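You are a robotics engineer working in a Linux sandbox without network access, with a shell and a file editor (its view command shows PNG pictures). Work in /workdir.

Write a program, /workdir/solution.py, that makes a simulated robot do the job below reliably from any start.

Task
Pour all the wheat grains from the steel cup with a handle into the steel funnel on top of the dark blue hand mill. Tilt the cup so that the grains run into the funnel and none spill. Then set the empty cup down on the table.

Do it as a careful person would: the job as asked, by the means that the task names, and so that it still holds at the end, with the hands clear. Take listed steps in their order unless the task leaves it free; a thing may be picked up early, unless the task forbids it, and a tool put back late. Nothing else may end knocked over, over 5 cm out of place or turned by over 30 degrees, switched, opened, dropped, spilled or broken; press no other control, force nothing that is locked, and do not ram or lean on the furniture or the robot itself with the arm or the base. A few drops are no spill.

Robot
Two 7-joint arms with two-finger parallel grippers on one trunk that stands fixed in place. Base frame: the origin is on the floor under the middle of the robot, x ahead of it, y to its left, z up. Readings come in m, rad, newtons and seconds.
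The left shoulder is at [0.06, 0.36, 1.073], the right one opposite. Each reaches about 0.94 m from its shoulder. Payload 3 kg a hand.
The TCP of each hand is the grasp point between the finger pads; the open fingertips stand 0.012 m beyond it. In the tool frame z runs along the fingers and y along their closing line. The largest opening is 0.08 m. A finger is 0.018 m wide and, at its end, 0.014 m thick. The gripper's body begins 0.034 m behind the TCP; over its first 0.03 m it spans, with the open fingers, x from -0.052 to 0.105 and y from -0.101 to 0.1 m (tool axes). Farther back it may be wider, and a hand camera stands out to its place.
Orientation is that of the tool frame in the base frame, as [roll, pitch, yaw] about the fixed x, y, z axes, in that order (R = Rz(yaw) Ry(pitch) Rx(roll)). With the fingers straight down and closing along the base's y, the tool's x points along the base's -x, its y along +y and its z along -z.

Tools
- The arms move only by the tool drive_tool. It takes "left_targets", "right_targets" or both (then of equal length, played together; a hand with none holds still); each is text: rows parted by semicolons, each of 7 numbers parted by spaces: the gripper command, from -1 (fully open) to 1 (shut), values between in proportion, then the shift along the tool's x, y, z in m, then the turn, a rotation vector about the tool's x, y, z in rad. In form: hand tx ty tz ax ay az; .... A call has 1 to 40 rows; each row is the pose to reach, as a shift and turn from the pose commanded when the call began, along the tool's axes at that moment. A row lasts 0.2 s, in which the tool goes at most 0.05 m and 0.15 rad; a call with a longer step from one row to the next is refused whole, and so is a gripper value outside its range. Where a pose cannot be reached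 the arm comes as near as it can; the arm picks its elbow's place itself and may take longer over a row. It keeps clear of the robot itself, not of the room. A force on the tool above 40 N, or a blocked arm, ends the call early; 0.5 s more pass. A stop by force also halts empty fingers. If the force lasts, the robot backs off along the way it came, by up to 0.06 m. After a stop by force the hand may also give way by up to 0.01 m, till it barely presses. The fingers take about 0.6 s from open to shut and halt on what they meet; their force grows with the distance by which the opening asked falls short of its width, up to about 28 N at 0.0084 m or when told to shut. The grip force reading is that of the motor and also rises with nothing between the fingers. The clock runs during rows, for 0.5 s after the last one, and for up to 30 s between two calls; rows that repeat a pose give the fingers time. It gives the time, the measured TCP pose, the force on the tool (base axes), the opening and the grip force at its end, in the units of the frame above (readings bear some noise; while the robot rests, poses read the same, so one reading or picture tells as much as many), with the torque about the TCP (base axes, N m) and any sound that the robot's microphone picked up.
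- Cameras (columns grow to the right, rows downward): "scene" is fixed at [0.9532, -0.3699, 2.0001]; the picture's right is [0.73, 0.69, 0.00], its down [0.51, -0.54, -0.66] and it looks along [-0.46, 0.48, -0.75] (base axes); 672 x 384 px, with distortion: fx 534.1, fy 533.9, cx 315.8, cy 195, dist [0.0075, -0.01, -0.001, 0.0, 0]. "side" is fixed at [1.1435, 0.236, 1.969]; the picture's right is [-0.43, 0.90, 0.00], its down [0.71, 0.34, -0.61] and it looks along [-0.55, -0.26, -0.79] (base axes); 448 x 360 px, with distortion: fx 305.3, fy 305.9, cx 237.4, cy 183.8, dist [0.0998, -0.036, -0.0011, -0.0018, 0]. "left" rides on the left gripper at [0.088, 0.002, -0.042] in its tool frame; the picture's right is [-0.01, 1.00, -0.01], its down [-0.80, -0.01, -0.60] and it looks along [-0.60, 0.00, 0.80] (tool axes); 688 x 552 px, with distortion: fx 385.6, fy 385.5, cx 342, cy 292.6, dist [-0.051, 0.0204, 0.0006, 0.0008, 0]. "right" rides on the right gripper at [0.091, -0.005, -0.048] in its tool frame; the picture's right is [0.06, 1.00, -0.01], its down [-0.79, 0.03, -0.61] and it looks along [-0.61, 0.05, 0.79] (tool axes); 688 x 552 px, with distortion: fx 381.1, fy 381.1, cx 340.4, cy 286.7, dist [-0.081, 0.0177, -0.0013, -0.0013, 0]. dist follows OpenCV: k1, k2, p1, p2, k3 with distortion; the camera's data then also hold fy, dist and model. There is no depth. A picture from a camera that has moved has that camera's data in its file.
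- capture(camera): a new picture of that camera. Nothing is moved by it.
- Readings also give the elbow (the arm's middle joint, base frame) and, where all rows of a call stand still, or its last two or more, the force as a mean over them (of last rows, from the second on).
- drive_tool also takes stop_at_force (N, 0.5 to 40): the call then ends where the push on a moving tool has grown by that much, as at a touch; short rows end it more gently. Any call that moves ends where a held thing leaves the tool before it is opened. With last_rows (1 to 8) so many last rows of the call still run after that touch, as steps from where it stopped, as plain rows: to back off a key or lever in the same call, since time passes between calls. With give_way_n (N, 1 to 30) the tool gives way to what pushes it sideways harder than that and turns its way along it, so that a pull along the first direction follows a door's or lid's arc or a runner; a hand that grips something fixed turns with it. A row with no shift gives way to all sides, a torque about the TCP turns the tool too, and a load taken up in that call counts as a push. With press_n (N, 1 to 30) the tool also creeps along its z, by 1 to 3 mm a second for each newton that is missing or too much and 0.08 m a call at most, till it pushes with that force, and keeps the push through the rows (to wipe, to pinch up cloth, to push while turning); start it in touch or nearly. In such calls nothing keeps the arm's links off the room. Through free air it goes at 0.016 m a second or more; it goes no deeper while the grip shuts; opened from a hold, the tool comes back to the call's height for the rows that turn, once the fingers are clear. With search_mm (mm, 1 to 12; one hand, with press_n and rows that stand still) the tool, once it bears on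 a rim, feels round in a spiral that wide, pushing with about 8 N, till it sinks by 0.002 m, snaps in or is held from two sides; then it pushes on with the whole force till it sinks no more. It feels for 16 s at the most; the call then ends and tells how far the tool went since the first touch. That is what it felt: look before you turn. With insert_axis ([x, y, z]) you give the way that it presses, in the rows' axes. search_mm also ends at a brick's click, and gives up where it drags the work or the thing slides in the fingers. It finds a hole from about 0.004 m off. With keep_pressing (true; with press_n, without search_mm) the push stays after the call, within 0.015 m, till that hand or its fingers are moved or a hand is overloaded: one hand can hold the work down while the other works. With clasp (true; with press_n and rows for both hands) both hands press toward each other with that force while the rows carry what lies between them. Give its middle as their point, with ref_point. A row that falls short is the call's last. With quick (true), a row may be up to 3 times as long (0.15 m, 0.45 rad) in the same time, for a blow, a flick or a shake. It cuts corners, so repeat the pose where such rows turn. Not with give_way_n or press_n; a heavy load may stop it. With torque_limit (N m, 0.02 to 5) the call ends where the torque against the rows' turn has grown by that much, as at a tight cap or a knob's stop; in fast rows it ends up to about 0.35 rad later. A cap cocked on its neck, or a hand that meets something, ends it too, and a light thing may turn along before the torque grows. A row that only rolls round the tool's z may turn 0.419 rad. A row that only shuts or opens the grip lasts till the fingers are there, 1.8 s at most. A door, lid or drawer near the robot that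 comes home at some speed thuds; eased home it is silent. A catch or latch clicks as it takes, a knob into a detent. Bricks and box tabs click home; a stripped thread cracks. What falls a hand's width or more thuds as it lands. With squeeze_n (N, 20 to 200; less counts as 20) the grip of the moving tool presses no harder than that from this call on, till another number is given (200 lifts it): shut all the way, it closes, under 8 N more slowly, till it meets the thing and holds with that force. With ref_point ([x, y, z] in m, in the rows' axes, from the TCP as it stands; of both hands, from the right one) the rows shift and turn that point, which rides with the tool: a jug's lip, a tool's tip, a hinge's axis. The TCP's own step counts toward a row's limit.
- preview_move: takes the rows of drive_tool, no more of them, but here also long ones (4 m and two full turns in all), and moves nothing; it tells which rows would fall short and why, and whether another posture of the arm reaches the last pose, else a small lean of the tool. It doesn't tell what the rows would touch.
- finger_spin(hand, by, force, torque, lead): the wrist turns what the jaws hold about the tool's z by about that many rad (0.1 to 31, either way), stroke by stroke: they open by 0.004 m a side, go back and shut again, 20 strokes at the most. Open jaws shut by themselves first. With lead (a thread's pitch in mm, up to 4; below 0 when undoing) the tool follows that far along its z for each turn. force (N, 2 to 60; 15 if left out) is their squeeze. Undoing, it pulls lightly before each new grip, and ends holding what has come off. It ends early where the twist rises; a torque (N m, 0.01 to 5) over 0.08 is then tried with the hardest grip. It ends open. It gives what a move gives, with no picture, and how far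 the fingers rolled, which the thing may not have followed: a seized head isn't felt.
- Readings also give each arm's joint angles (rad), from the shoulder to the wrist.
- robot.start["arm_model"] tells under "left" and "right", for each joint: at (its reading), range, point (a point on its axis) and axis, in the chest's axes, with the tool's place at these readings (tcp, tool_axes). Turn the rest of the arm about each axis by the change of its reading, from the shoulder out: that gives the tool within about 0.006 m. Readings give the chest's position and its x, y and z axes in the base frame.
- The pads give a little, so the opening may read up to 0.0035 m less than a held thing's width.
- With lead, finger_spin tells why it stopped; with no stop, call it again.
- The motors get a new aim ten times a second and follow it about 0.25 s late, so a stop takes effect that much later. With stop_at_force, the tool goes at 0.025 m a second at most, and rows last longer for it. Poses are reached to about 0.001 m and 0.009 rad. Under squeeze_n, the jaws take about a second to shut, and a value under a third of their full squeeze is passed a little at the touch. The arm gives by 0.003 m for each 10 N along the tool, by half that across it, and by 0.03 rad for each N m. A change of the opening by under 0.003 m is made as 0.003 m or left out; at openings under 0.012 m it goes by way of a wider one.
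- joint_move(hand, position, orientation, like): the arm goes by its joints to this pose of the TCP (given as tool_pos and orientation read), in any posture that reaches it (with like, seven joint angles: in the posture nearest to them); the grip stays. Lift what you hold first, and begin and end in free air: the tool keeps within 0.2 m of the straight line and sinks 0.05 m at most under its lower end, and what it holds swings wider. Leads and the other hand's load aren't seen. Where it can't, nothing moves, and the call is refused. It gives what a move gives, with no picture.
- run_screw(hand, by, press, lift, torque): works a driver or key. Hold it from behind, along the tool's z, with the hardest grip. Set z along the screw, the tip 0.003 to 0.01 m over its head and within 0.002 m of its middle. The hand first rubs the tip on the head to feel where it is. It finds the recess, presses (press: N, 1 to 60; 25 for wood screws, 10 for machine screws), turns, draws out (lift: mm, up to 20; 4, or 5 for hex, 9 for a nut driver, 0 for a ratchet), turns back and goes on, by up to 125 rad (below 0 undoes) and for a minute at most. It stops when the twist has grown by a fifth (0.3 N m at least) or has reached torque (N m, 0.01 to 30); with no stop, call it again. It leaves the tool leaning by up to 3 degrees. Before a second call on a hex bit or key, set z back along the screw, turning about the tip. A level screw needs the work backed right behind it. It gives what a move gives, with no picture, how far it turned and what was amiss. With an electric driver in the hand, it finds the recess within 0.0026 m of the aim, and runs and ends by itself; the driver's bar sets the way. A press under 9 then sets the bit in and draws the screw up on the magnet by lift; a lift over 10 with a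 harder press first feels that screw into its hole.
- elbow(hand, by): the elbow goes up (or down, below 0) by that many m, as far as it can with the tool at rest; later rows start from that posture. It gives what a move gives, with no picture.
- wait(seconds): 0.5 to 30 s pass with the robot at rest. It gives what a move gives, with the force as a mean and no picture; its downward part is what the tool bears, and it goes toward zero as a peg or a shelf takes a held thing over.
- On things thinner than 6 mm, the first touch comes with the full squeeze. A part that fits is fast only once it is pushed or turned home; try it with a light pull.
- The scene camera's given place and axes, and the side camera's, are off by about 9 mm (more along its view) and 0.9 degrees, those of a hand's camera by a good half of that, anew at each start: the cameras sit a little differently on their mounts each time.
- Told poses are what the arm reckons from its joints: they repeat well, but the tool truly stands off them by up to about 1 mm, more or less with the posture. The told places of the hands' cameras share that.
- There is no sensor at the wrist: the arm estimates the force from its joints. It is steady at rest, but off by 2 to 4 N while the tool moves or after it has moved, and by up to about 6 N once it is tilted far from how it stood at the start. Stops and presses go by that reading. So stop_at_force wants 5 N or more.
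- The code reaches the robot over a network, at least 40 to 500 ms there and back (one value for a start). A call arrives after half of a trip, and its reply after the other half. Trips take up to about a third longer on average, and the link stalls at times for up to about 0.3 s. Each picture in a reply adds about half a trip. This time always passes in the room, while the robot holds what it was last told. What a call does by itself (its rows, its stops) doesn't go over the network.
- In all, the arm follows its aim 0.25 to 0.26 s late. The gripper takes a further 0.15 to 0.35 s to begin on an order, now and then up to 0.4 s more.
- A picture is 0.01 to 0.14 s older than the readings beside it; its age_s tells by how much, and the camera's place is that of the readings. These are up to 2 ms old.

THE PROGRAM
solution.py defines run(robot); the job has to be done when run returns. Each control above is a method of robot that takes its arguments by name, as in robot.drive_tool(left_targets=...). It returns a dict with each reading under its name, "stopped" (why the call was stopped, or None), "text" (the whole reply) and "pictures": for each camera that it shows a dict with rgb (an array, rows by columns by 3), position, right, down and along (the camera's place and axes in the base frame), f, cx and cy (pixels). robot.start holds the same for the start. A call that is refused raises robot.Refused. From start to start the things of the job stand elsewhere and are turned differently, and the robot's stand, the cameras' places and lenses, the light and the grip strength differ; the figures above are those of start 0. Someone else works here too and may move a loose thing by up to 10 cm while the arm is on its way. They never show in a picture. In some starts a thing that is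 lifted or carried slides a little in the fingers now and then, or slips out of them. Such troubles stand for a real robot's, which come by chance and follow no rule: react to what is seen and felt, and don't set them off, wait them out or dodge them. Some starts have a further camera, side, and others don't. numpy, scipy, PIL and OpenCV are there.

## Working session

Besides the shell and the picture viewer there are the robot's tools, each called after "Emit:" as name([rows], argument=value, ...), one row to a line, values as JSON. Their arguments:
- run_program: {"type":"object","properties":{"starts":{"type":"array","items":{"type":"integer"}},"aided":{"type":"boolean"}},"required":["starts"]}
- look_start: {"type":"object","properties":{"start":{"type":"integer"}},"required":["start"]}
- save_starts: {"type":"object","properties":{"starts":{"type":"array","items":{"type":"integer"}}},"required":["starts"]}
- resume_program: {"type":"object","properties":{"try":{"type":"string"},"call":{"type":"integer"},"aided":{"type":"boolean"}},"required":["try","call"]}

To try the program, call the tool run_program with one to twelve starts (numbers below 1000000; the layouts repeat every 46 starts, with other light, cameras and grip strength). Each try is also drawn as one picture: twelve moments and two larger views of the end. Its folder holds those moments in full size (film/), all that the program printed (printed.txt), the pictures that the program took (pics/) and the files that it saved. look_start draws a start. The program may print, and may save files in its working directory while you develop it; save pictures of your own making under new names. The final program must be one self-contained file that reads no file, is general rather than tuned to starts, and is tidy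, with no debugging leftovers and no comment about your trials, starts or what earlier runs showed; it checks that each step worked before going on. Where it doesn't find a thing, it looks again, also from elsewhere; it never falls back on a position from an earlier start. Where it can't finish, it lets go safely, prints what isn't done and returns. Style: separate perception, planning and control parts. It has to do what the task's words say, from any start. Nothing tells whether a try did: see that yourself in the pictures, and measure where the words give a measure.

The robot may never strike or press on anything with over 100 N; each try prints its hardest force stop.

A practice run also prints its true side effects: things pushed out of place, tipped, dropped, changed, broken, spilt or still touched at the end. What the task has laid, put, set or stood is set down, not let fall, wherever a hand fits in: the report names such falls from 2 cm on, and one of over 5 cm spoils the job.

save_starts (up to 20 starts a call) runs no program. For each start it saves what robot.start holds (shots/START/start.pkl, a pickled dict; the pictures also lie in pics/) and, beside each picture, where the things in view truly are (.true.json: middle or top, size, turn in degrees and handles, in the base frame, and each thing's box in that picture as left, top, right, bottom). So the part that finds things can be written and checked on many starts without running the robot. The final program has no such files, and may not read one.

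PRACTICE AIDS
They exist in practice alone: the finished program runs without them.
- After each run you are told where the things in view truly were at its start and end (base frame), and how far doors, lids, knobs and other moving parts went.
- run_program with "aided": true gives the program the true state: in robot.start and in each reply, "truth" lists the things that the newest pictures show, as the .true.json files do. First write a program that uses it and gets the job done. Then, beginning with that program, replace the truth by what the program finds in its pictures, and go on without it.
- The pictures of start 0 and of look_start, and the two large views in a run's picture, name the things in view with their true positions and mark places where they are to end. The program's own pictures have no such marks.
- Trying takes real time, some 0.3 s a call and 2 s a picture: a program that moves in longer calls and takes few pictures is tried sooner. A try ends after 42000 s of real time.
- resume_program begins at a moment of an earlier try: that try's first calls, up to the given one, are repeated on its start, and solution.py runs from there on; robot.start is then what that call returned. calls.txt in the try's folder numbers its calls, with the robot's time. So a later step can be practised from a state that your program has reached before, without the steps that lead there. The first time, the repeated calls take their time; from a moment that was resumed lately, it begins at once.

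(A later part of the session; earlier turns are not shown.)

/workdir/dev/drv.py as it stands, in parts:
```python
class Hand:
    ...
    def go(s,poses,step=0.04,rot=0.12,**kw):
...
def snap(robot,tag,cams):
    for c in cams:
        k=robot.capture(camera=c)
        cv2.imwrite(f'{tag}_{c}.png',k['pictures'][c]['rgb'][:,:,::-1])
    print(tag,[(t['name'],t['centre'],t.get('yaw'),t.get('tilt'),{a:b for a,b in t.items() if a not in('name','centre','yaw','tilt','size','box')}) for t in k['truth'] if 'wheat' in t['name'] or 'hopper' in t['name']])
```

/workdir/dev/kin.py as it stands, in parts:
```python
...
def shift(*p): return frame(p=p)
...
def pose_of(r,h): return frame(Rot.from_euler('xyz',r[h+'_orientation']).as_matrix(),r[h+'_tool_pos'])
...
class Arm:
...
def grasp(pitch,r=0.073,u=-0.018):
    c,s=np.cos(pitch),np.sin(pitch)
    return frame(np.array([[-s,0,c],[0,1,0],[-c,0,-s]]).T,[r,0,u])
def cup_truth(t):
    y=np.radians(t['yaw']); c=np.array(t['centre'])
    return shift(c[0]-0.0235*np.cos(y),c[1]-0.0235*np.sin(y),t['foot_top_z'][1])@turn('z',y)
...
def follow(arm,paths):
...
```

Emit:
run_program(starts=[24,1,16,8,21,27], aided=true)

```text
start 24: the program ran to its end; ended at 170 s after 88 calls; force stops 5, the hardest at 94 N; side effects: none; picture: runs/005_start24/film.png
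truly, at the start (base frame, m): cup of wheat middle [0.694, 0.148, 0.901], turned -138.0 degrees; grain mill's hopper middle [0.686, -0.085, 1.176], turned 1.0 degrees
truly, at the end (base frame, m): cup of wheat middle [0.695, 0.161, 0.901], turned -135.0 degrees; grain mill's hopper middle [0.686, -0.085, 1.176], turned 1.0 degrees; kitchen scale middle [0.49, 0.149, 0.867], turned -136.0 degrees; grain mill crank middle [0.6, -0.087, 1.026], turned to 0.0 degrees (shut 0.0, open 360.0); grain mill crank grip middle [0.546, -0.089, 0.928], turned to 0.0 degrees (shut 0.0, open 360.0); kitchen scale tare button middle [0.391, 0.172, 0.877], slid to -0.0 (shut 0.0, open 0.002); burr screw middle [0.799, -0.083, 1.068], turned to 0.0 degrees (shut 0.0, open 90.0); yellow bowl middle [0.833, 0.3, 0.894], turned 53.0 degrees
truly, parts that move: grain mill crank turns from 0 (shut) to 360 (open) degrees: 0 at the start, 0 to 0 on the way, 0 at the end; burr screw turns from 0 (shut) to 90 (open) degrees: 0 at the start, 0 to 0 on the way, 0 at the end; grain mill crank grip turns from 0 (shut) to 360 (open) degrees: 0 at the start, 0 to 0 on the way, 0 at the end; kitchen scale tare button slides from 0 (shut) to 2 (open) mm: -0 at the start, -0 to -0 on the way, -0 at the end
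.2 -0.1  1.1] 0.005 gap 0.0115 27.2 F [-0.6, -0.1, -0.9] [-0.23, 0.32, 0.14] [0.367, 0.133, 0.202, 1.672, -0.745, 1.257, -1.585] {'stopped': None, 'time_s': 146.1, 'stops so far': '5, the hardest at 94 N'}
RES (0.081, -0.035, 50) (0, 0, 0.3) 146.1 [39.  1. 43.] 0 -135.0 1.201 0.0115 27.2 None
left err [ 2.1 -0.6  1.7] 0.005 gap 0.0115 26.6 F [0.0, -0.3, -0.2] [-0.19, 0.43, 0.11] [0.318, -0.298, 0.133, 2.169, -0.691, 1.115, -1.646] {'stopped': None, 'time_s': 147.8, 'stops so far': '5, the hardest at 94 N'}
RES (0.081, -0.035, 50) (-0.1, 0.1, 0.3) 147.8 [39.  0. 43.] 0 -135.0 1.201 0.0115 26.6 None
left err [ 1.  -0.1  0.8] 0.005 gap 0.0118 27.0 F [0.5, -0.3, -0.7] [-0.26, 0.44, 0.11] [0.358, 0.133, 0.213, 1.674, -0.749, 1.257, -1.583] {'stopped': None, 'time_s': 149.6, 'stops so far': '5, the hardest at 94 N'}
RES (0.081, -0.035, 50) (0, 0, 0.3) 149.6 [39. -0. 43.] 0 -135.0 1.201 0.0118 27.0 None
left err [ 0.5 -0.1  0.2] 0.005 gap 0.0115 27.0 F [-0.6, -0.3, 1.2] [-0.04, 0.44, 0.24] [0.365, 0.386, 0.159, 1.948, -1.016, 0.892, -1.152] {'stopped': None, 'time_s': 152.4, 'stops so far': '5, the hardest at 94 N'}
RES (0.081, -0.035, 50) (0, 0, 0.04) 152.4 [38.  1. 45.] 2 -135.0 0.939 0.0115 27.0 None
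RES (0.081, -0.035, 50) wait 163.0 [38. -0. 45.] 3 -135.0 0.939 0.0118 27.3 None
left err [ 3.4 -0.2 -4.2] 0.008 gap 0.0115 27.8 F [0.8, 0.8, 3.4] [-0.21, 0.45, 0.13] [0.38, 0.457, 0.138, 1.944, -1.08, 0.857, -1.068] {'stopped': "stopped in row 16 (left hand): the force on the tool changed by as much as was asked; the commanded pose now lies on the row's line, as far along as the tool got", 'time_s': 166.9, 'stops so far': '5, the hardest at 94 N', 'stopped in row 16 (left hand)': "the force on the tool changed by as much as was asked; the commanded pose now lies on the row's line, as far along as the tool got"}
RES (0.081, -0.035, 50) down 166.9 [38.  0. 44.] 0 -135.0 0.901 0.0115 27.8 stopped in row 16 (left hand): the force on the tool changed by as much as was asked; the commanded pose now lies on the row's line, as far along as the tool got
left err [ 0.1 -0.1  0.4] 0.012 gap 0.0477 0.0 F [0.3, 0.3, 2.9] [-0.14, 0.41, 0.2] [0.374, 0.456, 0.141, 1.944, -1.07, 0.85, -1.079] {'stopped': None, 'time_s': 168.5, 'stops so far': '5, the hardest at 94 N'}
left err [ 1.  -1.   0.7] 0.012 gap 0.0477 0.0 F [0.1, -0.5, 0.2] [-0.14, 0.25, 0.18] [0.408, 0.335, 0.195, 1.984, -0.981, 0.946, -1.121] {'stopped': None, 'time_s': 169.5, 'stops so far': '5, the hardest at 94 N'}

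start 1: the program ran to its end; ended at 214 s after 100 calls; force stops 0; side effects: none; picture: runs/005_start1/film.png
truly, at the start (base frame, m): cup of wheat middle [0.784, 0.361, 0.899], turned -145.0 degrees; grain mill's hopper middle [0.706, -0.183, 1.175], turned -6.0 degrees
truly, at the end (base frame, m): cup of wheat middle [0.779, 0.356, 0.899], turned -126.0 degrees; grain mill's hopper middle [0.706, -0.183, 1.175], turned -6.0 degrees; kitchen scale middle [0.589, 0.118, 0.866], turned -133.0 degrees; yellow bowl middle [0.964, 0.285, 0.892], turned -58.0 degrees; kitchen scale tare button middle [0.489, 0.136, 0.876], slid to -0.0 (shut 0.0, open 0.002)
truly, parts that move: kitchen scale tare button slides from 0 (shut) to 2 (open) mm: -0 at the start, -0 to -0 on the way, -0 at the end
18 29.2 None
left err [ 0.4 -0.3  0.9] 0.009 gap 0.0118 28.8 F [-2.4, 0.3, -1.1] [-0.31, 0.1, -0.11] [0.279, 0.38, -0.117, 1.833, -0.85, 0.794, -1.447] {'stopped': None, 'time_s': 188.6}
RES (0.081, -0.035, 50) (0, 0, 0.1) 188.6 [37.  0. 44.] 4 -126.0 0.996 0.0118 28.8 None
left err [1.2 0.2 1. ] 0.009 gap 0.0118 28.9 F [-1.2, -0.1, -2.0] [-0.35, 0.1, -0.12] [0.271, 0.223, -0.066, 1.574, -0.681, 1.124, -1.756] {'stopped': None, 'time_s': 190.7}
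RES (0.081, -0.035, 50) (0, 0, 0.3) 190.7 [37. -0. 45.] 4 -126.0 1.196 0.0118 28.9 None
left err [ 1.2 -0.7  1.2] 0.01 gap 0.0118 28.6 F [-2.7, -0.9, -1.3] [-0.08, 0.04, -0.06] [0.187, -0.136, -0.136, 2.03, -0.73, 0.96, -1.806] {'stopped': None, 'time_s': 192.5}
RES (0.081, -0.035, 50) (-0.1, 0.1, 0.3) 192.5 [37.  1. 45.] 4 -126.0 1.196 0.0118 28.6 None
left err [1.  0.7 1.2] 0.005 gap 0.0118 29.0 F [-2.0, 0.5, -2.0] [-0.39, 0.21, 0.02] [0.262, 0.227, -0.054, 1.571, -0.689, 1.127, -1.751] {'stopped': None, 'time_s': 194.3}
RES (0.081, -0.035, 50) (0, 0, 0.3) 194.3 [37.  0. 44.] 4 -126.0 1.196 0.0118 29.0 None
left err [ 0.2  0.4 -0.1] 0.005 gap 0.0118 28.6 F [-1.9, -1.4, -0.8] [-0.25, -0.01, 0.04] [0.3, 0.475, -0.15, 1.843, -0.911, 0.716, -1.346] {'stopped': None, 'time_s': 197.1}
RES (0.081, -0.035, 50) (0, 0, 0.04) 197.1 [35.  0. 46.] 6 -126.0 0.934 0.0118 28.6 None
RES (0.081, -0.035, 50) wait 207.7 [36. -0. 47.] 6 -126.0 0.934 0.0118 29.1 None
left err [ 2.4  0.1 -3.5] 0.002 gap 0.0118 29.3 F [-2.5, -1.0, -0.5] [-0.22, -0.03, 0.11] [0.309, 0.545, -0.168, 1.838, -0.962, 0.668, -1.269] {'stopped': "stopped in row 16 (left hand): the force on the tool changed by as much as was asked; the commanded pose now lies on the row's line, as far along as the tool got", 'time_s': 211.6, 'stopped in row 16 (left hand)': "the force on the tool changed by as much as was asked; the commanded pose now lies on the row's line, as far along as the tool got"}
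RES (0.081, -0.035, 50) down 211.6 [40. -0. 43.] 0 -126.0 0.899 0.0118 29.3 stopped in row 16 (left hand): the force on the tool changed by as much as was asked; the commanded pose now lies on the row's line, as far along as the tool got
left err [0.2 0.  0. ] 0.009 gap 0.0478 0.0 F [-2.8, -0.4, 0.7] [-0.17, -0.1, 0.05] [0.304, 0.545, -0.162, 1.838, -0.949, 0.668, -1.281] {'stopped': None, 'time_s': 213.0}
left err [ 0.4 -0.5 -0. ] 0.009 gap 0.0478 0.1 F [-1.7, -0.2, -1.0] [-0.23, -0.03, 0.04] [0.351, 0.401, -0.124, 1.909, -0.911, 0.771, -1.3] {'stopped': None, 'time_s': 214.0}

start 16: the program ran to its end; ended at 182 s after 87 calls; force stops 0; side effects: none; picture: runs/005_start16/film.png
truly, at the start (base frame, m): cup of wheat middle [0.597, 0.386, 0.895], turned -97.0 degrees; grain mill's hopper middle [0.643, -0.243, 1.17], turned -4.0 degrees
truly, at the end (base frame, m): cup of wheat middle [0.591, 0.354, 0.895], turned -75.0 degrees; grain mill's hopper middle [0.643, -0.243, 1.17], turned -4.0 degrees; kitchen scale middle [0.493, 0.058, 0.861], turned -134.0 degrees; yellow bowl middle [0.833, 0.184, 0.888], turned 27.0 degrees; kitchen scale tare button middle [0.393, 0.078, 0.871], slid to -0.0 (shut 0.0, open 0.002)
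truly, parts that move: kitchen scale tare button slides from 0 (shut) to 2 (open) mm: -0 at the start, -0 to -0 on the way, -0 at the end
 held thing left the tool; the commanded pose is now the measured one', 'time_s': 167.3, 'stopped in row 3 (left hand)': 'the held thing left the tool; the commanded pose is now the measured one'}
RES (0.062, -0.013, 50) (0, 0, 0.1) 167.3 [-57.  -5. 117.] 1 -91.0 0.895 0.0 29.5 stopped in row 3 (left hand): the held thing left the tool; the commanded pose is now the measured one
left err [ 0.1  0.  -0.2] 0.003 gap 0.0477 0.0 F [1.4, 0.0, -0.3] [0.08, 0.08, -0.06] [0.152, 0.103, 0.113, 2.121, -0.754, 1.21, -0.977] {'stopped': None, 'time_s': 168.9}
left err [ 0.2 -0.2 -0.2] 0.002 gap 0.0477 0.0 F [0.1, -1.7, -0.8] [0.26, -0.21, -0.04] [0.202, 0.073, 0.161, 2.016, -0.691, 1.363, -1.005] {'stopped': None, 'time_s': 170.1}
left err [-0.6 -0.5 -0.5] 0.002 gap 0.0477 0.1 F [-0.1, -1.9, 0.4] [0.31, -0.12, 0.03] [0.227, 0.274, 0.164, 2.046, -0.726, 1.241, -0.787] {'stopped': None, 'time_s': 172.2}
left err [-0.3  0.1 -0.6] 0.004 gap 0.0477 0.1 F [0.4, -1.8, -0.4] [0.43, -0.11, 0.13] [0.178, 0.33, 0.115, 2.117, -0.805, 1.1, -0.75] {'stopped': None, 'time_s': 174.3}
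left err [-0.3  0.1 -0.7] 0.005 gap 0.0117 38.4 F [0.8, -1.6, -0.4] [0.41, -0.08, 0.12] [0.178, 0.33, 0.115, 2.119, -0.805, 1.1, -0.75] {'stopped': None, 'time_s': 175.9}
RES (0.081, -0.035, 50) shut 175.9 [39.  0. 44.] 0 -90.0 0.895 0.0117 38.4 None
left err [ 0.1 -0.4  0.2] 0.003 gap 0.0117 37.6 F [0.4, -1.6, -1.7] [0.29, -0.05, 0.08] [0.176, 0.272, 0.122, 2.119, -0.78, 1.141, -0.794] {'stopped': None, 'time_s': 177.5}
RES (0.081, -0.035, 50) (0, 0, 0.03) 177.5 [40. -1. 43.] 0 -90.0 0.925 0.0117 37.6 None
left err [-0.1 -0.5  0.3] 0.001 gap 0.0 26.5 F [-0.7, -0.9, -0.2] [0.27, -0.12, 0.0] [0.178, 0.157, 0.134, 2.091, -0.724, 1.246, -0.895] {'stopped': 'stopped in row 3 (left hand): the held thing left the tool; the commanded pose is now the measured one', 'time_s': 178.8, 'stopped in row 3 (left hand)': 'the held thing left the tool; the commanded pose is now the measured one'}
RES (0.081, -0.035, 50) (0, 0, 0.1) 178.8 [-63.  18.  91.] 41 -102.0 0.892 0.0 26.5 stopped in row 3 (left hand): the held thing left the tool; the commanded pose is now the measured one
left err [ 0.1  0.1 -0.1] 0.002 gap 0.0483 0.0 F [0.6, -1.4, -1.7] [0.43, -0.17, 0.05] [0.178, 0.157, 0.134, 2.089, -0.724, 1.25, -0.894] {'stopped': None, 'time_s': 180.4}
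left err [-0.4 -0.7 -0.7] 0.0 gap 0.0483 0.1 F [-0.3, -1.0, -0.6] [0.45, -0.13, -0.06] [0.229, 0.136, 0.178, 1.974, -0.667, 1.403, -0.922] {'stopped': None, 'time_s': 181.7}

start 8: the program ran to its end; ended at 237 s after 106 calls; force stops 0; side effects: none; picture: runs/005_start8/film.png
truly, at the start (base frame, m): cup of wheat middle [0.675, 0.248, 0.899], turned 76.0 degrees; grain mill's hopper middle [0.667, -0.213, 1.174], turned 5.0 degrees
truly, at the end (base frame, m): cup of wheat middle [0.675, 0.248, 0.899], turned 77.0 degrees; grain mill's hopper middle [0.667, -0.213, 1.174], turned 5.0 degrees; yellow bowl middle [0.903, -0.04, 0.891], turned -13.0 degrees
truly, parts that move: kitchen scale tare button slides from 0 (shut) to 2 (open) mm: -0 at the start, -0 to -0 on the way, -0 at the end
8.2 [40. -1. 43.] 0 77.0 0.929 0.0116 33.1 None
left err [0.2 0.6 0.6] 0.007 gap 0.0116 32.5 F [2.0, -1.9, -3.4] [0.0, 0.46, -0.13] [0.033, 0.452, -0.15, 1.656, 0.721, 1.388, 0.948] {'stopped': None, 'time_s': 209.4}
RES (0.081, -0.035, 50) (0, 0, 0.1) 209.4 [40. -1. 43.] 0 77.0 0.998 0.0116 32.5 None
left err [0.7 0.2 1.4] 0.007 gap 0.0116 32.6 F [1.6, 1.1, -3.1] [-0.11, 0.41, -0.16] [-0.009, 0.365, -0.145, 1.304, 0.693, 1.745, 1.201] {'stopped': None, 'time_s': 211.7}
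RES (0.081, -0.035, 50) (0, 0, 0.3) 211.7 [40. -1. 43.] 0 77.0 1.198 0.0116 32.6 None
left err [1.4 1.  1.1] 0.007 gap 0.0116 33.1 F [1.3, -2.0, -2.0] [0.26, 0.3, -0.11] [-0.099, 0.093, -0.225, 1.655, 0.602, 1.782, 1.007] {'stopped': None, 'time_s': 213.5}
RES (0.081, -0.035, 50) (-0.1, 0.1, 0.3) 213.5 [40. -1. 42.] 0 77.0 1.199 0.0116 33.1 None
left err [1.6 1.  0.4] 0.007 gap 0.0116 32.9 F [1.1, -1.7, -3.9] [0.0, 0.26, -0.13] [-0.014, 0.361, -0.138, 1.306, 0.691, 1.745, 1.203] {'stopped': None, 'time_s': 216.1}
RES (0.081, -0.035, 50) (0, 0, 0.3) 216.1 [40. -1. 43.] 0 77.0 1.199 0.0116 32.9 None
left err [ 0.3  0.6 -0.4] 0.007 gap 0.0116 33.1 F [1.0, -2.2, -3.1] [0.11, 0.34, -0.05] [0.044, 0.527, -0.154, 1.689, 0.754, 1.306, 0.874] {'stopped': None, 'time_s': 219.0}
RES (0.081, -0.035, 50) (0, 0, 0.04) 219.0 [39. -1. 43.] 0 77.0 0.939 0.0116 33.1 None
RES (0.081, -0.035, 50) wait 229.7 [39. -1. 43.] 0 77.0 0.939 0.0116 33.2 None
left err [ 2.9  0.7 -4.1] 0.005 gap 0.0116 33.3 F [2.2, 0.5, -1.1] [-0.11, 0.36, -0.09] [0.038, 0.59, -0.141, 1.696, 0.775, 1.253, 0.829] {'stopped': "stopped in row 16 (left hand): the force on the tool changed by as much as was asked; the commanded pose now lies on the row's line, as far along as the tool got", 'time_s': 233.6, 'stopped in row 16 (left hand)': "the force on the tool changed by as much as was asked; the commanded pose now lies on the row's line, as far along as the tool got"}
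RES (0.081, -0.035, 50) down 233.6 [40. -1. 42.] 0 77.0 0.899 0.0116 33.3 stopped in row 16 (left hand): the force on the tool changed by as much as was asked; the commanded pose now lies on the row's line, as far along as the tool got
left err [ 0.5 -0.9  0.4] 0.0 gap 0.0476 0.1 F [2.0, 0.8, -0.7] [-0.27, 0.43, -0.04] [0.038, 0.592, -0.141, 1.693, 0.775, 1.253, 0.831] {'stopped': None, 'time_s': 235.7}
left err [ 1.  -0.3  0.7] 0.002 gap 0.0476 0.0 F [0.5, -0.5, -1.7] [-0.11, 0.37, -0.12] [-0.016, 0.56, -0.169, 1.599, 0.726, 1.389, 0.862] {'stopped': None, 'time_s': 236.8}

start 21: the program ran to its end; ended at 235 s after 106 calls; force stops 0; side effects: none; picture: runs/005_start21/film.png
truly, at the start (base frame, m): cup of wheat middle [0.692, 0.379, 0.907], turned 115.0 degrees; grain mill's hopper middle [0.677, -0.178, 1.182], turned 0.0 degrees
truly, at the end (base frame, m): cup of wheat middle [0.692, 0.375, 0.907], turned 116.0 degrees; grain mill's hopper middle [0.677, -0.178, 1.182], turned 0.0 degrees; kitchen scale tare button middle [0.492, 0.192, 0.883], slid to -0.0 (shut 0.0, open 0.002); yellow bowl middle [0.885, 0.254, 0.899], turned -60.0 degrees; kitchen scale middle [0.448, 0.1, 0.873], turned 122.0 degrees
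truly, parts that move: kitchen scale tare button slides from 0 (shut) to 2 (open) mm: -0 at the start, -0 to -0 on the way, -0 at the end
1. 42.] 0 117.0 0.937 0.0118 27.5 None
left err [0.5 0.7 0.3] 0.007 gap 0.0118 27.5 F [-0.5, 1.3, -2.6] [-0.09, -0.08, 0.03] [-0.175, 0.218, -0.093, 2.014, 0.887, 0.979, 1.215] {'stopped': None, 'time_s': 209.5}
RES (0.081, -0.035, 50) (0, 0, 0.1) 209.5 [39. -1. 42.] 0 116.0 1.007 0.0118 27.5 None
left err [0.4 1.8 1. ] 0.006 gap 0.0118 27.8 F [-0.9, 1.8, -1.4] [-0.12, -0.04, 0.05] [-0.182, 0.056, -0.12, 1.751, 0.723, 1.299, 1.531] {'stopped': None, 'time_s': 211.7}
RES (0.081, -0.035, 50) (0, 0, 0.3) 211.7 [39. -1. 42.] 0 117.0 1.206 0.0118 27.8 None
left err [1.  1.  1.1] 0.004 gap 0.0118 27.8 F [-0.4, -0.6, -2.9] [0.03, -0.1, 0.09] [-0.298, -0.096, -0.241, 1.901, 0.675, 1.44, 1.356] {'stopped': None, 'time_s': 213.5}
RES (0.081, -0.035, 50) (-0.1, 0.1, 0.3) 213.5 [39. -1. 42.] 0 117.0 1.207 0.0118 27.8 None
left err [1.  0.6 0.7] 0.007 gap 0.0118 28.2 F [0.0, -0.1, -2.0] [0.08, 0.01, 0.06] [-0.18, 0.059, -0.12, 1.745, 0.723, 1.299, 1.532] {'stopped': None, 'time_s': 215.3}
RES (0.081, -0.035, 50) (0, 0, 0.3) 215.3 [39. -0. 42.] 0 117.0 1.207 0.0118 28.2 None
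left err [0.1 0.6 0.5] 0.004 gap 0.0118 28.3 F [-0.7, 0.1, -3.6] [-0.17, -0.15, 0.19] [-0.176, 0.314, -0.08, 2.033, 0.965, 0.904, 1.105] {'stopped': None, 'time_s': 218.2}
RES (0.081, -0.035, 50) (0, 0, 0.04) 218.2 [40. -1. 42.] 0 117.0 0.947 0.0118 28.3 None
RES (0.081, -0.035, 50) wait 228.8 [39. -1. 42.] 0 117.0 0.947 0.0118 28.3 None
left err [ 3.5  0.6 -3.3] 0.005 gap 0.0118 28.3 F [0.9, -1.1, -2.7] [0.01, 0.07, 0.03] [-0.182, 0.387, -0.066, 2.032, 1.016, 0.862, 1.033] {'stopped': "stopped in row 16 (left hand): the force on the tool changed by as much as was asked; the commanded pose now lies on the row's line, as far along as the tool got", 'time_s': 232.7, 'stopped in row 16 (left hand)': "the force on the tool changed by as much as was asked; the commanded pose now lies on the row's line, as far along as the tool got"}
RES (0.081, -0.035, 50) down 232.7 [39. -1. 42.] 1 116.0 0.907 0.0118 28.3 stopped in row 16 (left hand): the force on the tool changed by as much as was asked; the commanded pose now lies on the row's line, as far along as the tool got
left err [-0.1 -0.  -0.1] 0.0 gap 0.0479 0.0 F [0.7, -0.9, -1.1] [-0.13, -0.03, 0.08] [-0.182, 0.387, -0.066, 2.032, 1.016, 0.86, 1.035] {'stopped': None, 'time_s': 234.1}
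left err [-0.4  0.2  0.1] 0.003 gap 0.0479 0.1 F [-0.5, 1.8, -1.7] [-0.25, -0.2, 0.02] [-0.223, 0.274, -0.119, 2.049, 0.925, 0.972, 1.08] {'stopped': None, 'time_s': 235.1}

start 27: the program ran to its end; ended at 187 s after 93 calls; force stops 0; side effects: wheat cup tipped; picture: runs/005_start27/film.png
truly, at the start (base frame, m): cup of wheat middle [0.637, 0.286, 0.905], turned 104.0 degrees; grain mill's hopper middle [0.741, -0.16, 1.18], turned 4.0 degrees
truly, at the end (base frame, m): cup of wheat middle [0.568, 0.358, 0.89], turned 64.0 degrees; grain mill's hopper middle [0.741, -0.16, 1.18], turned 4.0 degrees; kitchen scale tare button middle [0.489, 0.241, 0.881], slid to -0.0 (shut 0.0, open 0.002); kitchen scale middle [0.489, 0.139, 0.871], turned 147.0 degrees
truly, parts that move: kitchen scale tare button slides from 0 (shut) to 2 (open) mm: -0 at the start, -0 to -0 on the way, -0 at the end
7] {'stopped': None, 'time_s': 156.5}
left err [-0.   0.3  1.3] 0.006 gap 0.0 22.8 F [-0.3, 0.1, 1.0] [0.01, 0.0, 0.11] [-0.283, 0.428, 0.024, 1.904, 0.51, 1.346, 0.599] {'stopped': None, 'time_s': 158.1}
RES (0.081, -0.035, 50) shut 158.1 [27. -1. 56.] 85 64.0 0.89 0.0 22.8 None
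left err [0.4 0.2 0.6] 0.006 gap 0.0 22.8 F [-1.4, 0.0, -2.7] [-0.16, 0.06, 0.07] [-0.284, 0.38, 0.021, 1.892, 0.503, 1.4, 0.623] {'stopped': None, 'time_s': 159.5}
RES (0.081, -0.035, 50) (0, 0, 0.03) 159.5 [ 7. -1. 80.] 85 64.0 0.89 0.0 22.8 None
left err [-0.8  0.7  0.5] 0.007 gap 0.0 23.0 F [-1.4, -0.6, -2.4] [-0.13, 0.04, 0.07] [-0.29, 0.291, 0.016, 1.838, 0.494, 1.529, 0.684] {'stopped': None, 'time_s': 160.7}
RES (0.081, -0.035, 50) (0, 0, 0.1) 160.7 [-37.  -1. 134.] 85 64.0 0.89 0.0 23.0 None
left err [-0.4 -0.1  0.3] 0.004 gap 0.0 22.5 F [-1.3, -0.1, -1.9] [-0.16, -0.01, 0.1] [-0.309, 0.209, 0.007, 1.456, 0.522, 1.948, 0.887] {'stopped': None, 'time_s': 162.9}
RES (0.081, -0.035, 50) (0, 0, 0.3) 162.9 [-165.    0.  287.] 85 64.0 0.89 0.0 22.5 None
left err [-0.3  0.4  0.6] 0.005 gap 0.0 22.5 F [-0.4, -1.1, -0.9] [-0.12, 0.05, -0.11] [-0.429, 0.04, -0.103, 1.655, 0.408, 2.026, 0.649] {'stopped': None, 'time_s': 164.7}
RES (0.081, -0.035, 50) (-0.1, 0.1, 0.3) 164.7 [-132. -134.  316.] 85 64.0 0.89 0.0 22.5 None
left err [0.  0.8 0.6] 0.007 gap 0.0 22.1 F [-2.3, -0.4, -0.8] [-0.03, -0.11, 0.15] [-0.304, 0.209, -0.002, 1.456, 0.522, 1.951, 0.885] {'stopped': None, 'time_s': 166.5}
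RES (0.081, -0.035, 50) (0, 0, 0.3) 166.5 [-166.   -2.  287.] 85 64.0 0.89 0.0 22.1 None
left err [-0.2  0.5  0.9] 0.006 gap 0.0 23.0 F [-1.3, -1.4, -1.4] [-0.25, -0.03, 0.2] [-0.265, 0.367, -0.003, 1.885, 0.508, 1.421, 0.627] {'stopped': None, 'time_s': 169.5}
RES (0.081, -0.035, 50) (0, 0, 0.04) 169.5 [ 1. -1. 87.] 85 64.0 0.89 0.0 23.0 None
RES (0.081, -0.035, 50) wait 180.0 [ 1. -1. 88.] 85 64.0 0.89 0.0 22.2 None
left err [-0.3  0.3  0.5] 0.006 gap 0.0 22.3 F [-1.2, -0.2, -0.1] [-0.1, 0.15, 0.03] [-0.26, 0.436, -0.002, 1.901, 0.518, 1.344, 0.588] {'stopped': None, 'time_s': 183.8}
RES (0.081, -0.035, 50) down 183.8 [30. -1. 53.] 85 64.0 0.89 0.0 22.3 None
left err [ 0.  -0.   0.1] 0.002 gap 0.0475 0.1 F [-1.4, -0.3, -0.2] [-0.1, 0.14, 0.04] [-0.26, 0.436, -0.002, 1.902, 0.518, 1.344, 0.588] {'stopped': None, 'time_s': 185.4}
left err [0.5 0.5 0.1] 0.002 gap 0.0475 0.1 F [-1.6, -0.9, -1.1] [-0.24, -0.03, 0.02] [-0.302, 0.443, -0.026, 1.74, 0.483, 1.506, 0.613] {'stopped': None, 'time_s': 186.6}
```

```bash
cd /workdir; for s in 24 1 16 8 21 27; do echo == $s; grep RES runs/005_start$s/printed.txt | python3 -c "
import sys,re
cur=None
for l in sys.stdin:
    m=re.match(r'RES (\(.*?\)) (shut|wait|down|\(.*?\)) (\S+) \[(.*?)\] (\S+) (\S+) (\S+) (\S+) (\S+) (.*)',l)
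    if m[2]=='shut': print(); print(m[1],m[8],m[9],end=': '); p0=[float(x) for x in m[4].split()]
    else:
        p=[float(x) for x in m[4].split()]
        print(m[5]+'d/%d'%sum((a-b)**2 for a,b in zip(p,p0))**.5+(' LOST' if 'left the' in m[10] else ''),end='  ')
print()
"; done
```

```text
== 24

(0.062, -0.013, 50) 0.0118 27.7: 0d/1  0d/0  0d/0  0d/0  0d/1  0d/1  0d/0  0d/1  
(0.073, -0.018, 45) 0.0118 26.8: 0d/30 LOST  
(0.056, -0.012, 85) 0.0115 26.9: 0d/0  0d/1  0d/1  0d/1  0d/1  5d/3  5d/3  0d/1  
(0.076, -0.016, 50) 0.0118 27.1: 0d/0  37d/116 LOST  
(0.07, -0.02, 50) 0.0 21.1: 0d/34  0d/101  0d/209  
(0.062, -0.013, 50) 0.0118 27.1: 0d/0  0d/0  0d/1  0d/0  3d/3  3d/2  3d/3  2d/2  
(0.081, -0.035, 50) 0.0115 27.1: 0d/0  0d/0  0d/1  0d/0  0d/0  2d/2  3d/2  0d/1  
== 1

(0.062, -0.013, 50) 0.012 28.9: 0d/1  0d/1  0d/1  0d/1  0d/1  0d/1  0d/1  0d/0  
(0.073, -0.018, 45) 0.0118 29.2: 0d/1  39d/112 LOST  
(0.056, -0.012, 85) 0.0115 29.0: 0d/0  0d/1  0d/0  0d/0  0d/0  0d/1  0d/0  0d/0  
(0.076, -0.016, 50) 0.0118 29.3: 0d/1  0d/1  0d/1  0d/2  0d/1  0d/1  0d/1  0d/1  
(0.07, -0.02, 50) 0.012 28.8: 0d/1  0d/1  0d/1  0d/1  0d/1  0d/1  0d/1  0d/1  
(0.062, -0.013, 50) 0.012 28.9: 0d/1  0d/1  0d/1  0d/1  0d/1  0d/1  0d/1  0d/2  
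(0.081, -0.035, 50) 0.0118 29.2: 4d/2  4d/2  4d/3  4d/3  4d/2  6d/5  6d/5  0d/1  
== 16

(0.062, -0.013, 50) 0.0117 38.0: 0d/0  0d/0  0d/1  0d/1  0d/1  0d/1  0d/1  0d/1  
(0.073, -0.018, 45) 0.0117 37.9: 0d/1  0d/1  4d/3  4d/3  11d/10  14d/13  14d/13  13d/13  
(0.056, -0.012, 85) 0.0114 38.3: 0d/1  0d/1  0d/1  4d/2  4d/3  7d/5  7d/5  3d/1  
(0.076, -0.016, 50) 0.0117 38.2: 0d/0  4d/4  4d/3  4d/3  4d/4  4d/4  4d/4  0d/1  
(0.07, -0.02, 50) 0.012 37.9: 0d/30 LOST  
(0.062, -0.013, 50) 0.0117 37.7: 0d/1  1d/96 LOST  
(0.081, -0.035, 50) 0.0117 38.4: 0d/1  41d/113 LOST  
== 8

(0.062, -0.013, 50) 0.0119 33.1: 0d/1  0d/1  0d/1  0d/1  0d/0  0d/0  0d/1  0d/1  
(0.073, -0.018, 45) 0.0117 33.3: 0d/1  0d/0  0d/1  0d/0  0d/0  0d/1  0d/0  0d/0  
(0.056, -0.012, 85) 0.0113 32.6: 0d/1  0d/1  0d/1  0d/1  0d/1  0d/1  0d/1  0d/1  
(0.076, -0.016, 50) 0.0118 33.2: 0d/0  0d/1  0d/0  0d/1  0d/0  0d/0  0d/0  1d/1  
(0.07, -0.02, 50) 0.012 32.7: 0d/1  0d/1  0d/1  0d/1  0d/1  0d/1  1d/1  0d/1  
(0.062, -0.013, 50) 0.012 33.0: 0d/1  0d/1  0d/1  0d/1  0d/1  0d/1  0d/1  0d/1  
(0.081, -0.035, 50) 0.0116 32.8: 0d/1  0d/1  0d/1  0d/1  0d/1  0d/1  0d/1  0d/1  
== 21

(0.062, -0.013, 50) 0.012 28.3: 0d/0  0d/1  0d/1  0d/0  0d/1  0d/0  0d/1  0d/1  
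(0.073, -0.018, 45) 0.0118 28.4: 0d/1  0d/1  0d/0  0d/1  0d/1  0d/0  0d/1  1d/0  
(0.056, -0.012, 85) 0.0116 28.3: 0d/1  0d/1  0d/1  0d/1  0d/1  0d/1  0d/1  0d/1  
(0.076, -0.016, 50) 0.0118 28.2: 0d/0  0d/0  0d/1  0d/1  0d/1  0d/1  0d/1  1d/1  
(0.07, -0.02, 50) 0.012 28.1: 0d/0  0d/1  0d/1  0d/1  0d/1  0d/1  1d/1  0d/1  
(0.062, -0.013, 50) 0.012 28.2: 0d/1  0d/1  0d/0  0d/0  0d/1  0d/1  0d/0  0d/0  
(0.081, -0.035, 50) 0.0118 27.6: 0d/1  0d/0  0d/0  0d/0  0d/1  0d/1  0d/0  1d/0  
== 27

(0.062, -0.013, 50) 0.0117 28.8: 0d/32 LOST  
(0.073, -0.018, 45) 0.0118 28.8: 0d/1  45d/121 LOST  
(0.056, -0.012, 85) 0.0 22.7: 85d/30  85d/99  85d/299  85d/330  85d/300  85d/39  85d/40  85d/5  
(0.076, -0.016, 50) 0.0 22.7: 85d/29  85d/100  85d/300  85d/332  85d/300  85d/40  85d/40  85d/5  
(0.07, -0.02, 50) 0.0 21.8: 85d/30  85d/100  85d/300  85d/331  85d/300  85d/40  85d/39  85d/5  
(0.062, -0.013, 50) 0.0 22.9: 85d/29  85d/99  85d/300  85d/332  85d/299  85d/40  85d/40  85d/4  
(0.081, -0.035, 50) 0.0 22.8: 85d/31  85d/100  85d/300  85d/332  85d/301  85d/40  85d/41  85d/4  
```

```bash
cd /workdir; grep -n -B3 -A1 "passed its limit" runs/005_start24/printed.txt | cut -c1-250 | head -20
cat dev/kin.py dev/drv.py > solution.py; cat >> solution.py <<'E'
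def tr(robot):
    k=robot.capture(camera='left'); t=[t for t in k['truth'] if 'wheat' in t['name']]; return t[0]
def trr(r): 
    t=[t for t in r['truth'] if 'wheat' in t['name']]; return t[0] if t else None
def run(robot):
    import io,contextlib
    s=robot.start
    T={t['name']:t for t in s['truth']}
    cup=home=cup_truth(T['cup of wheat'])
    arm=Arm(s,'left'); H=Hand(robot,'left'); first=True; out=open('res.txt','w')
    with contextlib.redirect_stdout(open('log.txt','w')):
      for (r_,u,p) in [(0.059,-0.013,50),(0.055,-0.015,70)]*7:
        G=grasp(np.radians(p),r_,u)
        A=shift(0,0,0.12*first)@cup@G@shift(0,0,-0.07)
        if first:
            Q,M,W=follow(arm,A[None,None])
            robot.joint_move(hand='left',position=A[:3,3].tolist(),orientation=Rot.from_matrix(A[:3,:3]).as_euler('xyz').tolist(),like=Q[0,0].tolist()); H.cmd=A; first=False
        H.g=-0.2; H.go([cup@G@shift(0,0,-0.05)])
        cup=cup_truth(tr(robot)); H.go([cup@G@shift(0,0,-0.04),cup@G],0.01)
        H.g=1; r=H.go([cup@G]*2)
        r=H.go([shift(0,0,0.12)@cup@G],0.016)
        t=trr(r); lost=r['stopped']; h=r['left_tool_pos'][2]-(cup@G)[2,3]
        if not lost:
            r=H.go([shift(0,0,0.025)@home@G],0.025)
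            r=H.go([shift(0,0,-0.005)@home@G],0.005,stop_at_force=6); H.cmd=pose_of(r,'left')
        else: robot.wait(seconds=2)
        H.g=-0.2; H.go([H.cmd]*2); r=H.go([H.cmd@shift(0,0,-0.05)]); t2=trr(r); c2=cup_truth(t2)
        print((r_,u,p),'LOST' if lost else 'held','h %.3f'%h,'tilt',t['tilt'],'final',t2['tilt'],'moved %.3f'%np.linalg.norm(c2[:2,3]-cup[:2,3]),r.get('sound'),file=out,flush=True)
        cup=c2
        if t2['tilt']>20: snap(robot,'tipped',['left','right']); break
E
```

```text
58-RES (0.076, -0.016, 50) (0, 0, 0.1) 88.4 [-85.  12.  96.] 37 -145.0 0.899 0.0 19.4 stopped in row 3 (left hand): the held thing left the tool; the commanded pose is now the measured one
59-left err [-0.   0.  -0.2] 0.002 gap 0.0477 0.1 F [-0.6, -1.4, 0.8] [0.13, 0.21, 0.25] [0.414, 0.262, 0.12, 1.934, -0.902, 0.932, -1.328] {'stopped': None, 'time_s': 89.9}
60-left err [-0.3 -0.  -0.7] 0.002 gap 0.0477 0.1 F [-0.6, 0.3, 0.7] [-0.1, 0.2, 0.11] [0.454, 0.166, 0.168, 1.925, -0.833, 1.054, -1.363] {'stopped': None, 'time_s': 91.1}
61:left err [ 30.3  -2.9 -21.6] 0.041 gap 0.0477 0.1 F [-1.0, 3.8, 1.8] [-0.36, 0.36, 0.08] [0.489, 0.286, 0.168, 1.92, -0.883, 1.056, -1.173] {'stopped': 'stopped in row 3 (left hand): the force on the tool passed its limit at 94 N (the readings are
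62:left err [ 18.6  -2.3 -83.5] 0.042 gap 0.0477 0.0 F [0.4, -1.4, 1.5] [-0.04, 0.26, 0.31] [0.489, 0.298, 0.168, 1.936, -0.894, 1.026, -1.134] {'stopped': 'stopped in row 3 (left hand): the force on the tool passed its limit at 40 N (the readings ar
63-left err [ 1.7 -0.3 -0.2] 0.009 gap 0.0 21.1 F [1.8, -0.2, 2.7] [-0.2, 0.39, 0.36] [0.468, 0.454, 0.119, 1.897, -0.976, 0.963, -1.058] {'stopped': None, 'time_s': 95.0, 'stops so far': '2, the hardest at 94 N'}
--
66-RES (0.07, -0.02, 50) (0, 0, 0.03) 96.4 [32. -2. 98.] 0 -135.0 0.901 0.0 21.4 None
67-left err [ 0.7 -0.2 -1. ] 0.008 gap 0.0 21.3 F [0.4, -1.5, 1.6] [-0.05, 0.36, 0.17] [0.454, 0.304, 0.152, 1.868, -0.871, 1.082, -1.216] {'stopped': None, 'time_s': 97.5, 'stops so far': '2, the hardest at 94 N'}
68-RES (0.07, -0.02, 50) (0, 0, 0.1) 97.5 [-13.  -2. 152.] 0 -135.0 0.901 0.0 21.3 None
69:left err [-55.1  -5.4  73.7] 0.047 gap 0.0099 0.1 F [-1.0, 0.3, 1.5] [-0.18, 0.28, 0.12] [0.452, 0.19, 0.169, 1.772, -0.819, 1.237, -1.393] {'stopped': 'stopped in row 7 (left hand): the force on the tool passed its limit at 40 N (the readings are
70:RES (0.07, -0.02, 50) (0, 0, 0.3) 99.4 [-93.   6. 227.] 0 -135.0 0.901 0.0099 0.1 stopped in row 7 (left hand): the force on the tool passed its limit at 40 N (the readings are from after the stop); the commanded pose is now the measured one
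71-left err [-0.4 -0.2  0.4] 0.002 gap 0.048 0.1 F [-1.4, 0.8, 0.7] [-0.18, 0.16, -0.02] [0.452, 0.192, 0.169, 1.772, -0.819, 1.239, -1.393] {'stopped': None, 'time_s': 100.7, 'stops so far': '3, the hardest at 94 N'}
72:left err [ 2.2 -6.9 40. ] 0.007 gap 0.048 0.1 F [-0.5, 1.1, 2.4] [-0.17, 0.28, 0.18] [0.468, 0.155, 0.187, 1.759, -0.798, 1.295, -1.401] {'stopped': 'stopped in row 2 (left hand): the force on the tool passed its limit at 40 N (the readings are fr
73:left err [  92.    -0.8 -137.1] 0.075 gap 0.048 0.0 F [-0.8, 0.0, 1.1] [-0.18, 0.24, 0.12] [0.466, 0.162, 0.185, 1.765, -0.794, 1.29, -1.393] {'stopped': 'stopped in row 2 (left hand): the force on the tool passed its limit at 40 N (the readings a
74-left err [ 0.3 -0.4 -0.4] 0.004 gap 0.048 0.0 F [-2.0, -0.4, 3.9] [-0.21, 0.22, 0.13] [0.387, 0.429, 0.094, 1.929, -1.031, 0.848, -1.148] {'stopped': None, 'time_s': 106.2, 'stops so far': '5, the hardest at 94 N'}
```

Emit:
run_program(starts=[24,1,16,27], aided=true)

```text
start 24: the program ran to its end; ended at 180 s after 124 calls; force stops 0; side effects: none; picture: runs/006_start24/film.png
truly, at the start (base frame, m): cup of wheat middle [0.694, 0.148, 0.901], turned -138.0 degrees; grain mill's hopper middle [0.686, -0.085, 1.176], turned 1.0 degrees
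truly, at the end (base frame, m): cup of wheat middle [0.695, 0.148, 0.901], turned -137.0 degrees; grain mill's hopper middle [0.686, -0.085, 1.176], turned 1.0 degrees; kitchen scale middle [0.49, 0.149, 0.867], turned -136.0 degrees; grain mill crank middle [0.6, -0.087, 1.026], turned to 0.0 degrees (shut 0.0, open 360.0); grain mill crank grip middle [0.546, -0.089, 0.928], turned to 0.0 degrees (shut 0.0, open 360.0); burr screw middle [0.799, -0.083, 1.068], turned to 0.0 degrees (shut 0.0, open 90.0); yellow bowl middle [0.833, 0.3, 0.894], turned 53.0 degrees; kitchen scale tare button middle [0.391, 0.172, 0.877], slid to -0.0 (shut 0.0, open 0.002)
truly, parts that move: grain mill crank turns from 0 (shut) to 360 (open) degrees: 0 at the start, 0 to 0 on the way, 0 at the end; burr screw turns from 0 (shut) to 90 (open) degrees: 0 at the start, 0 to 0 on the way, 0 at the end; grain mill crank grip turns from 0 (shut) to 360 (open) degrees: 0 at the start, 0 to 0 on the way, 0 at the end; kitchen scale tare button slides from 0 (shut) to 2 (open) mm: -0 at the start, -0 to -0 on the way, -0 at the end

start 1: the program ran to its end; ended at 120 s after 82 calls; force stops 0; side effects: wheat cup tipped; picture: runs/006_start1/film.png
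truly, at the start (base frame, m): cup of wheat middle [0.784, 0.361, 0.899], turned -145.0 degrees; grain mill's hopper middle [0.706, -0.183, 1.175], turned -6.0 degrees
truly, at the end (base frame, m): cup of wheat middle [0.756, 0.325, 0.897], turned -154.0 degrees; grain mill's hopper middle [0.706, -0.183, 1.175], turned -6.0 degrees; yellow bowl middle [0.964, 0.285, 0.892], turned -58.0 degrees; kitchen scale middle [0.589, 0.118, 0.866], turned -133.0 degrees; kitchen scale tare button middle [0.489, 0.136, 0.876], slid to -0.0 (shut 0.0, open 0.002)
truly, parts that move: kitchen scale tare button slides from 0 (shut) to 2 (open) mm: -0 at the start, -0 to -0 on the way, -0 at the end

start 16: the program ran to its end; ended at 205 s after 123 calls; force stops 0; side effects: none; picture: runs/006_start16/film.png
truly, at the start (base frame, m): cup of wheat middle [0.597, 0.386, 0.895], turned -97.0 degrees; grain mill's hopper middle [0.643, -0.243, 1.17], turned -4.0 degrees
truly, at the end (base frame, m): cup of wheat middle [0.596, 0.386, 0.895], turned -97.0 degrees; grain mill's hopper middle [0.643, -0.243, 1.17], turned -4.0 degrees; yellow bowl middle [0.833, 0.184, 0.888], turned 27.0 degrees; kitchen scale middle [0.493, 0.058, 0.861], turned -134.0 degrees; kitchen scale tare button middle [0.393, 0.078, 0.871], slid to -0.0 (shut 0.0, open 0.002)
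truly, parts that move: kitchen scale tare button slides from 0 (shut) to 2 (open) mm: -0 at the start, -0 to -0 on the way, -0 at the end

start 27: the program ran to its end; ended at 181 s after 125 calls; force stops 0; side effects: none; picture: runs/006_start27/film.png
truly, at the start (base frame, m): cup of wheat middle [0.637, 0.286, 0.905], turned 104.0 degrees; grain mill's hopper middle [0.741, -0.16, 1.18], turned 4.0 degrees
truly, at the end (base frame, m): cup of wheat middle [0.637, 0.286, 0.905], turned 104.0 degrees; grain mill's hopper middle [0.741, -0.16, 1.18], turned 4.0 degrees; kitchen scale tare button middle [0.489, 0.241, 0.881], slid to -0.0 (shut 0.0, open 0.002); kitchen scale middle [0.489, 0.139, 0.871], turned 147.0 degrees
truly, parts that move: kitchen scale tare button slides from 0 (shut) to 2 (open) mm: -0 at the start, -0 to -0 on the way, -0 at the end
```

```bash
cd /workdir; tail -n 20 runs/006_*/res.txt; grep -h -m1 "left the" runs/006_*/log.txt | cut -c150-700
```

```text
==> runs/006_start1/res.txt <==
(0.059, -0.013, 50) held h 0.120 tilt 0 final 0 moved 0.000 None
(0.055, -0.015, 70) held h 0.120 tilt 0 final 0 moved 0.001 None
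(0.059, -0.013, 50) held h 0.120 tilt 0 final 0 moved 0.001 None
(0.055, -0.015, 70) held h 0.120 tilt 0 final 0 moved 0.001 None
(0.059, -0.013, 50) LOST h 0.120 tilt 27 final 0 moved 0.016 None
(0.055, -0.015, 70) held h 0.120 tilt 0 final 0 moved 0.016 None
(0.059, -0.013, 50) held h 0.120 tilt 0 final 0 moved 0.001 None
(0.055, -0.015, 70) held h 0.119 tilt 0 final 0 moved 0.001 None
(0.059, -0.013, 50) LOST h 0.091 tilt 36 final 37 moved 0.047 None

==> runs/006_start16/res.txt <==
(0.059, -0.013, 50) held h 0.120 tilt 0 final 0 moved 0.001 None
(0.055, -0.015, 70) held h 0.120 tilt 0 final 0 moved 0.001 None
(0.059, -0.013, 50) LOST h 0.072 tilt 11 final 0 moved 0.010 None
(0.055, -0.015, 70) LOST h 0.074 tilt 38 final 0 moved 0.009 None
(0.059, -0.013, 50) held h 0.120 tilt 0 final 0 moved 0.019 None
(0.055, -0.015, 70) held h 0.120 tilt 0 final 0 moved 0.001 None
(0.059, -0.013, 50) held h 0.120 tilt 0 final 0 moved 0.001 None
(0.055, -0.015, 70) held h 0.120 tilt 0 final 0 moved 0.001 None
(0.059, -0.013, 50) LOST h 0.077 tilt 3 final 0 moved 0.007 None
(0.055, -0.015, 70) held h 0.120 tilt 0 final 0 moved 0.007 None
(0.059, -0.013, 50) LOST h 0.099 tilt 39 final 0 moved 0.012 None
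(0.055, -0.015, 70) held h 0.120 tilt 0 final 0 moved 0.012 None
(0.059, -0.013, 50) held h 0.121 tilt 1 final 0 moved 0.001 None
(0.055, -0.015, 70) held h 0.120 tilt 0 final 0 moved 0.001 None

==> runs/006_start24/res.txt <==
(0.059, -0.013, 50) held h 0.120 tilt 0 final 0 moved 0.001 None
(0.055, -0.015, 70) held h 0.120 tilt 0 final 0 moved 0.001 None
(0.059, -0.013, 50) held h 0.120 tilt 0 final 0 moved 0.001 None
(0.055, -0.015, 70) held h 0.120 tilt 0 final 0 moved 0.001 None
(0.059, -0.013, 50) held h 0.120 tilt 0 final 0 moved 0.002 None
(0.055, -0.015, 70) held h 0.120 tilt 0 final 0 moved 0.001 None
(0.059, -0.013, 50) LOST h 0.061 tilt 0 final 0 moved 0.004 None
(0.055, -0.015, 70) LOST h 0.063 tilt 0 final 0 moved 0.004 None
(0.059, -0.013, 50) held h 0.120 tilt 0 final 0 moved 0.009 None
(0.055, -0.015, 70) held h 0.120 tilt 0 final 0 moved 0.002 None
(0.059, -0.013, 50) held h 0.120 tilt 0 final 0 moved 0.001 None
(0.055, -0.015, 70) held h 0.120 tilt 0 final 0 moved 0.001 None
(0.059, -0.013, 50) LOST h 0.062 tilt 0 final 0 moved 0.004 None
(0.055, -0.015, 70) held h 0.120 tilt 0 final 0 moved 0.004 None

==> runs/006_start27/res.txt <==
(0.059, -0.013, 50) LOST h 0.110 tilt 28 final 0 moved 0.023 None
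(0.055, -0.015, 70) held h 0.120 tilt 0 final 0 moved 0.023 None
(0.059, -0.013, 50) held h 0.120 tilt 0 final 0 moved 0.001 None
(0.055, -0.015, 70) held h 0.120 tilt 0 final 0 moved 0.001 None
(0.059, -0.013, 50) LOST h 0.061 tilt 0 final 0 moved 0.009 None
(0.055, -0.015, 70) held h 0.120 tilt 0 final 0 moved 0.009 None
(0.059, -0.013, 50) held h 0.120 tilt 0 final 0 moved 0.000 None
(0.055, -0.015, 70) held h 0.120 tilt 0 final 0 moved 0.000 None
(0.059, -0.013, 50) held h 0.120 tilt 0 final 0 moved 0.000 None
(0.055, -0.015, 70) held h 0.120 tilt 0 final 0 moved 0.000 None
(0.059, -0.013, 50) held h 0.120 tilt 0 final 0 moved 0.001 None
(0.055, -0.015, 70) held h 0.120 tilt 0 final 0 moved 0.001 None
(0.059, -0.013, 50) held h 0.120 tilt 0 final 0 moved 0.001 None
(0.055, -0.015, 70) held h 0.120 tilt 0 final 0 moved 0.001 None
': 'stopped in row 8 (left hand): the held thing left the tool; the commanded pose is now the measured one', 'time_s': 62.6, 'stopped in row 8 (left hand)': 'the held thing left the tool; the commanded pose is now the measured one'}
 'stopped in row 5 (left hand): the held thing left the tool; the commanded pose is now the measured one', 'time_s': 39.3, 'stopped in row 5 (left hand)': 'the held thing left the tool; the commanded pose is now the measured one'}
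stopped in row 5 (left hand): the held thing left the tool; the commanded pose is now the measured one', 'time_s': 87.3, 'stopped in row 5 (left hand)': 'the held thing left the tool; the commanded pose is now the measured one'}
opped in row 8 (left hand): the held thing left the tool; the commanded pose is now the measured one', 'time_s': 8.8, 'stopped in row 8 (left hand)': 'the held thing left the tool; the commanded pose is now the measured one'}
```

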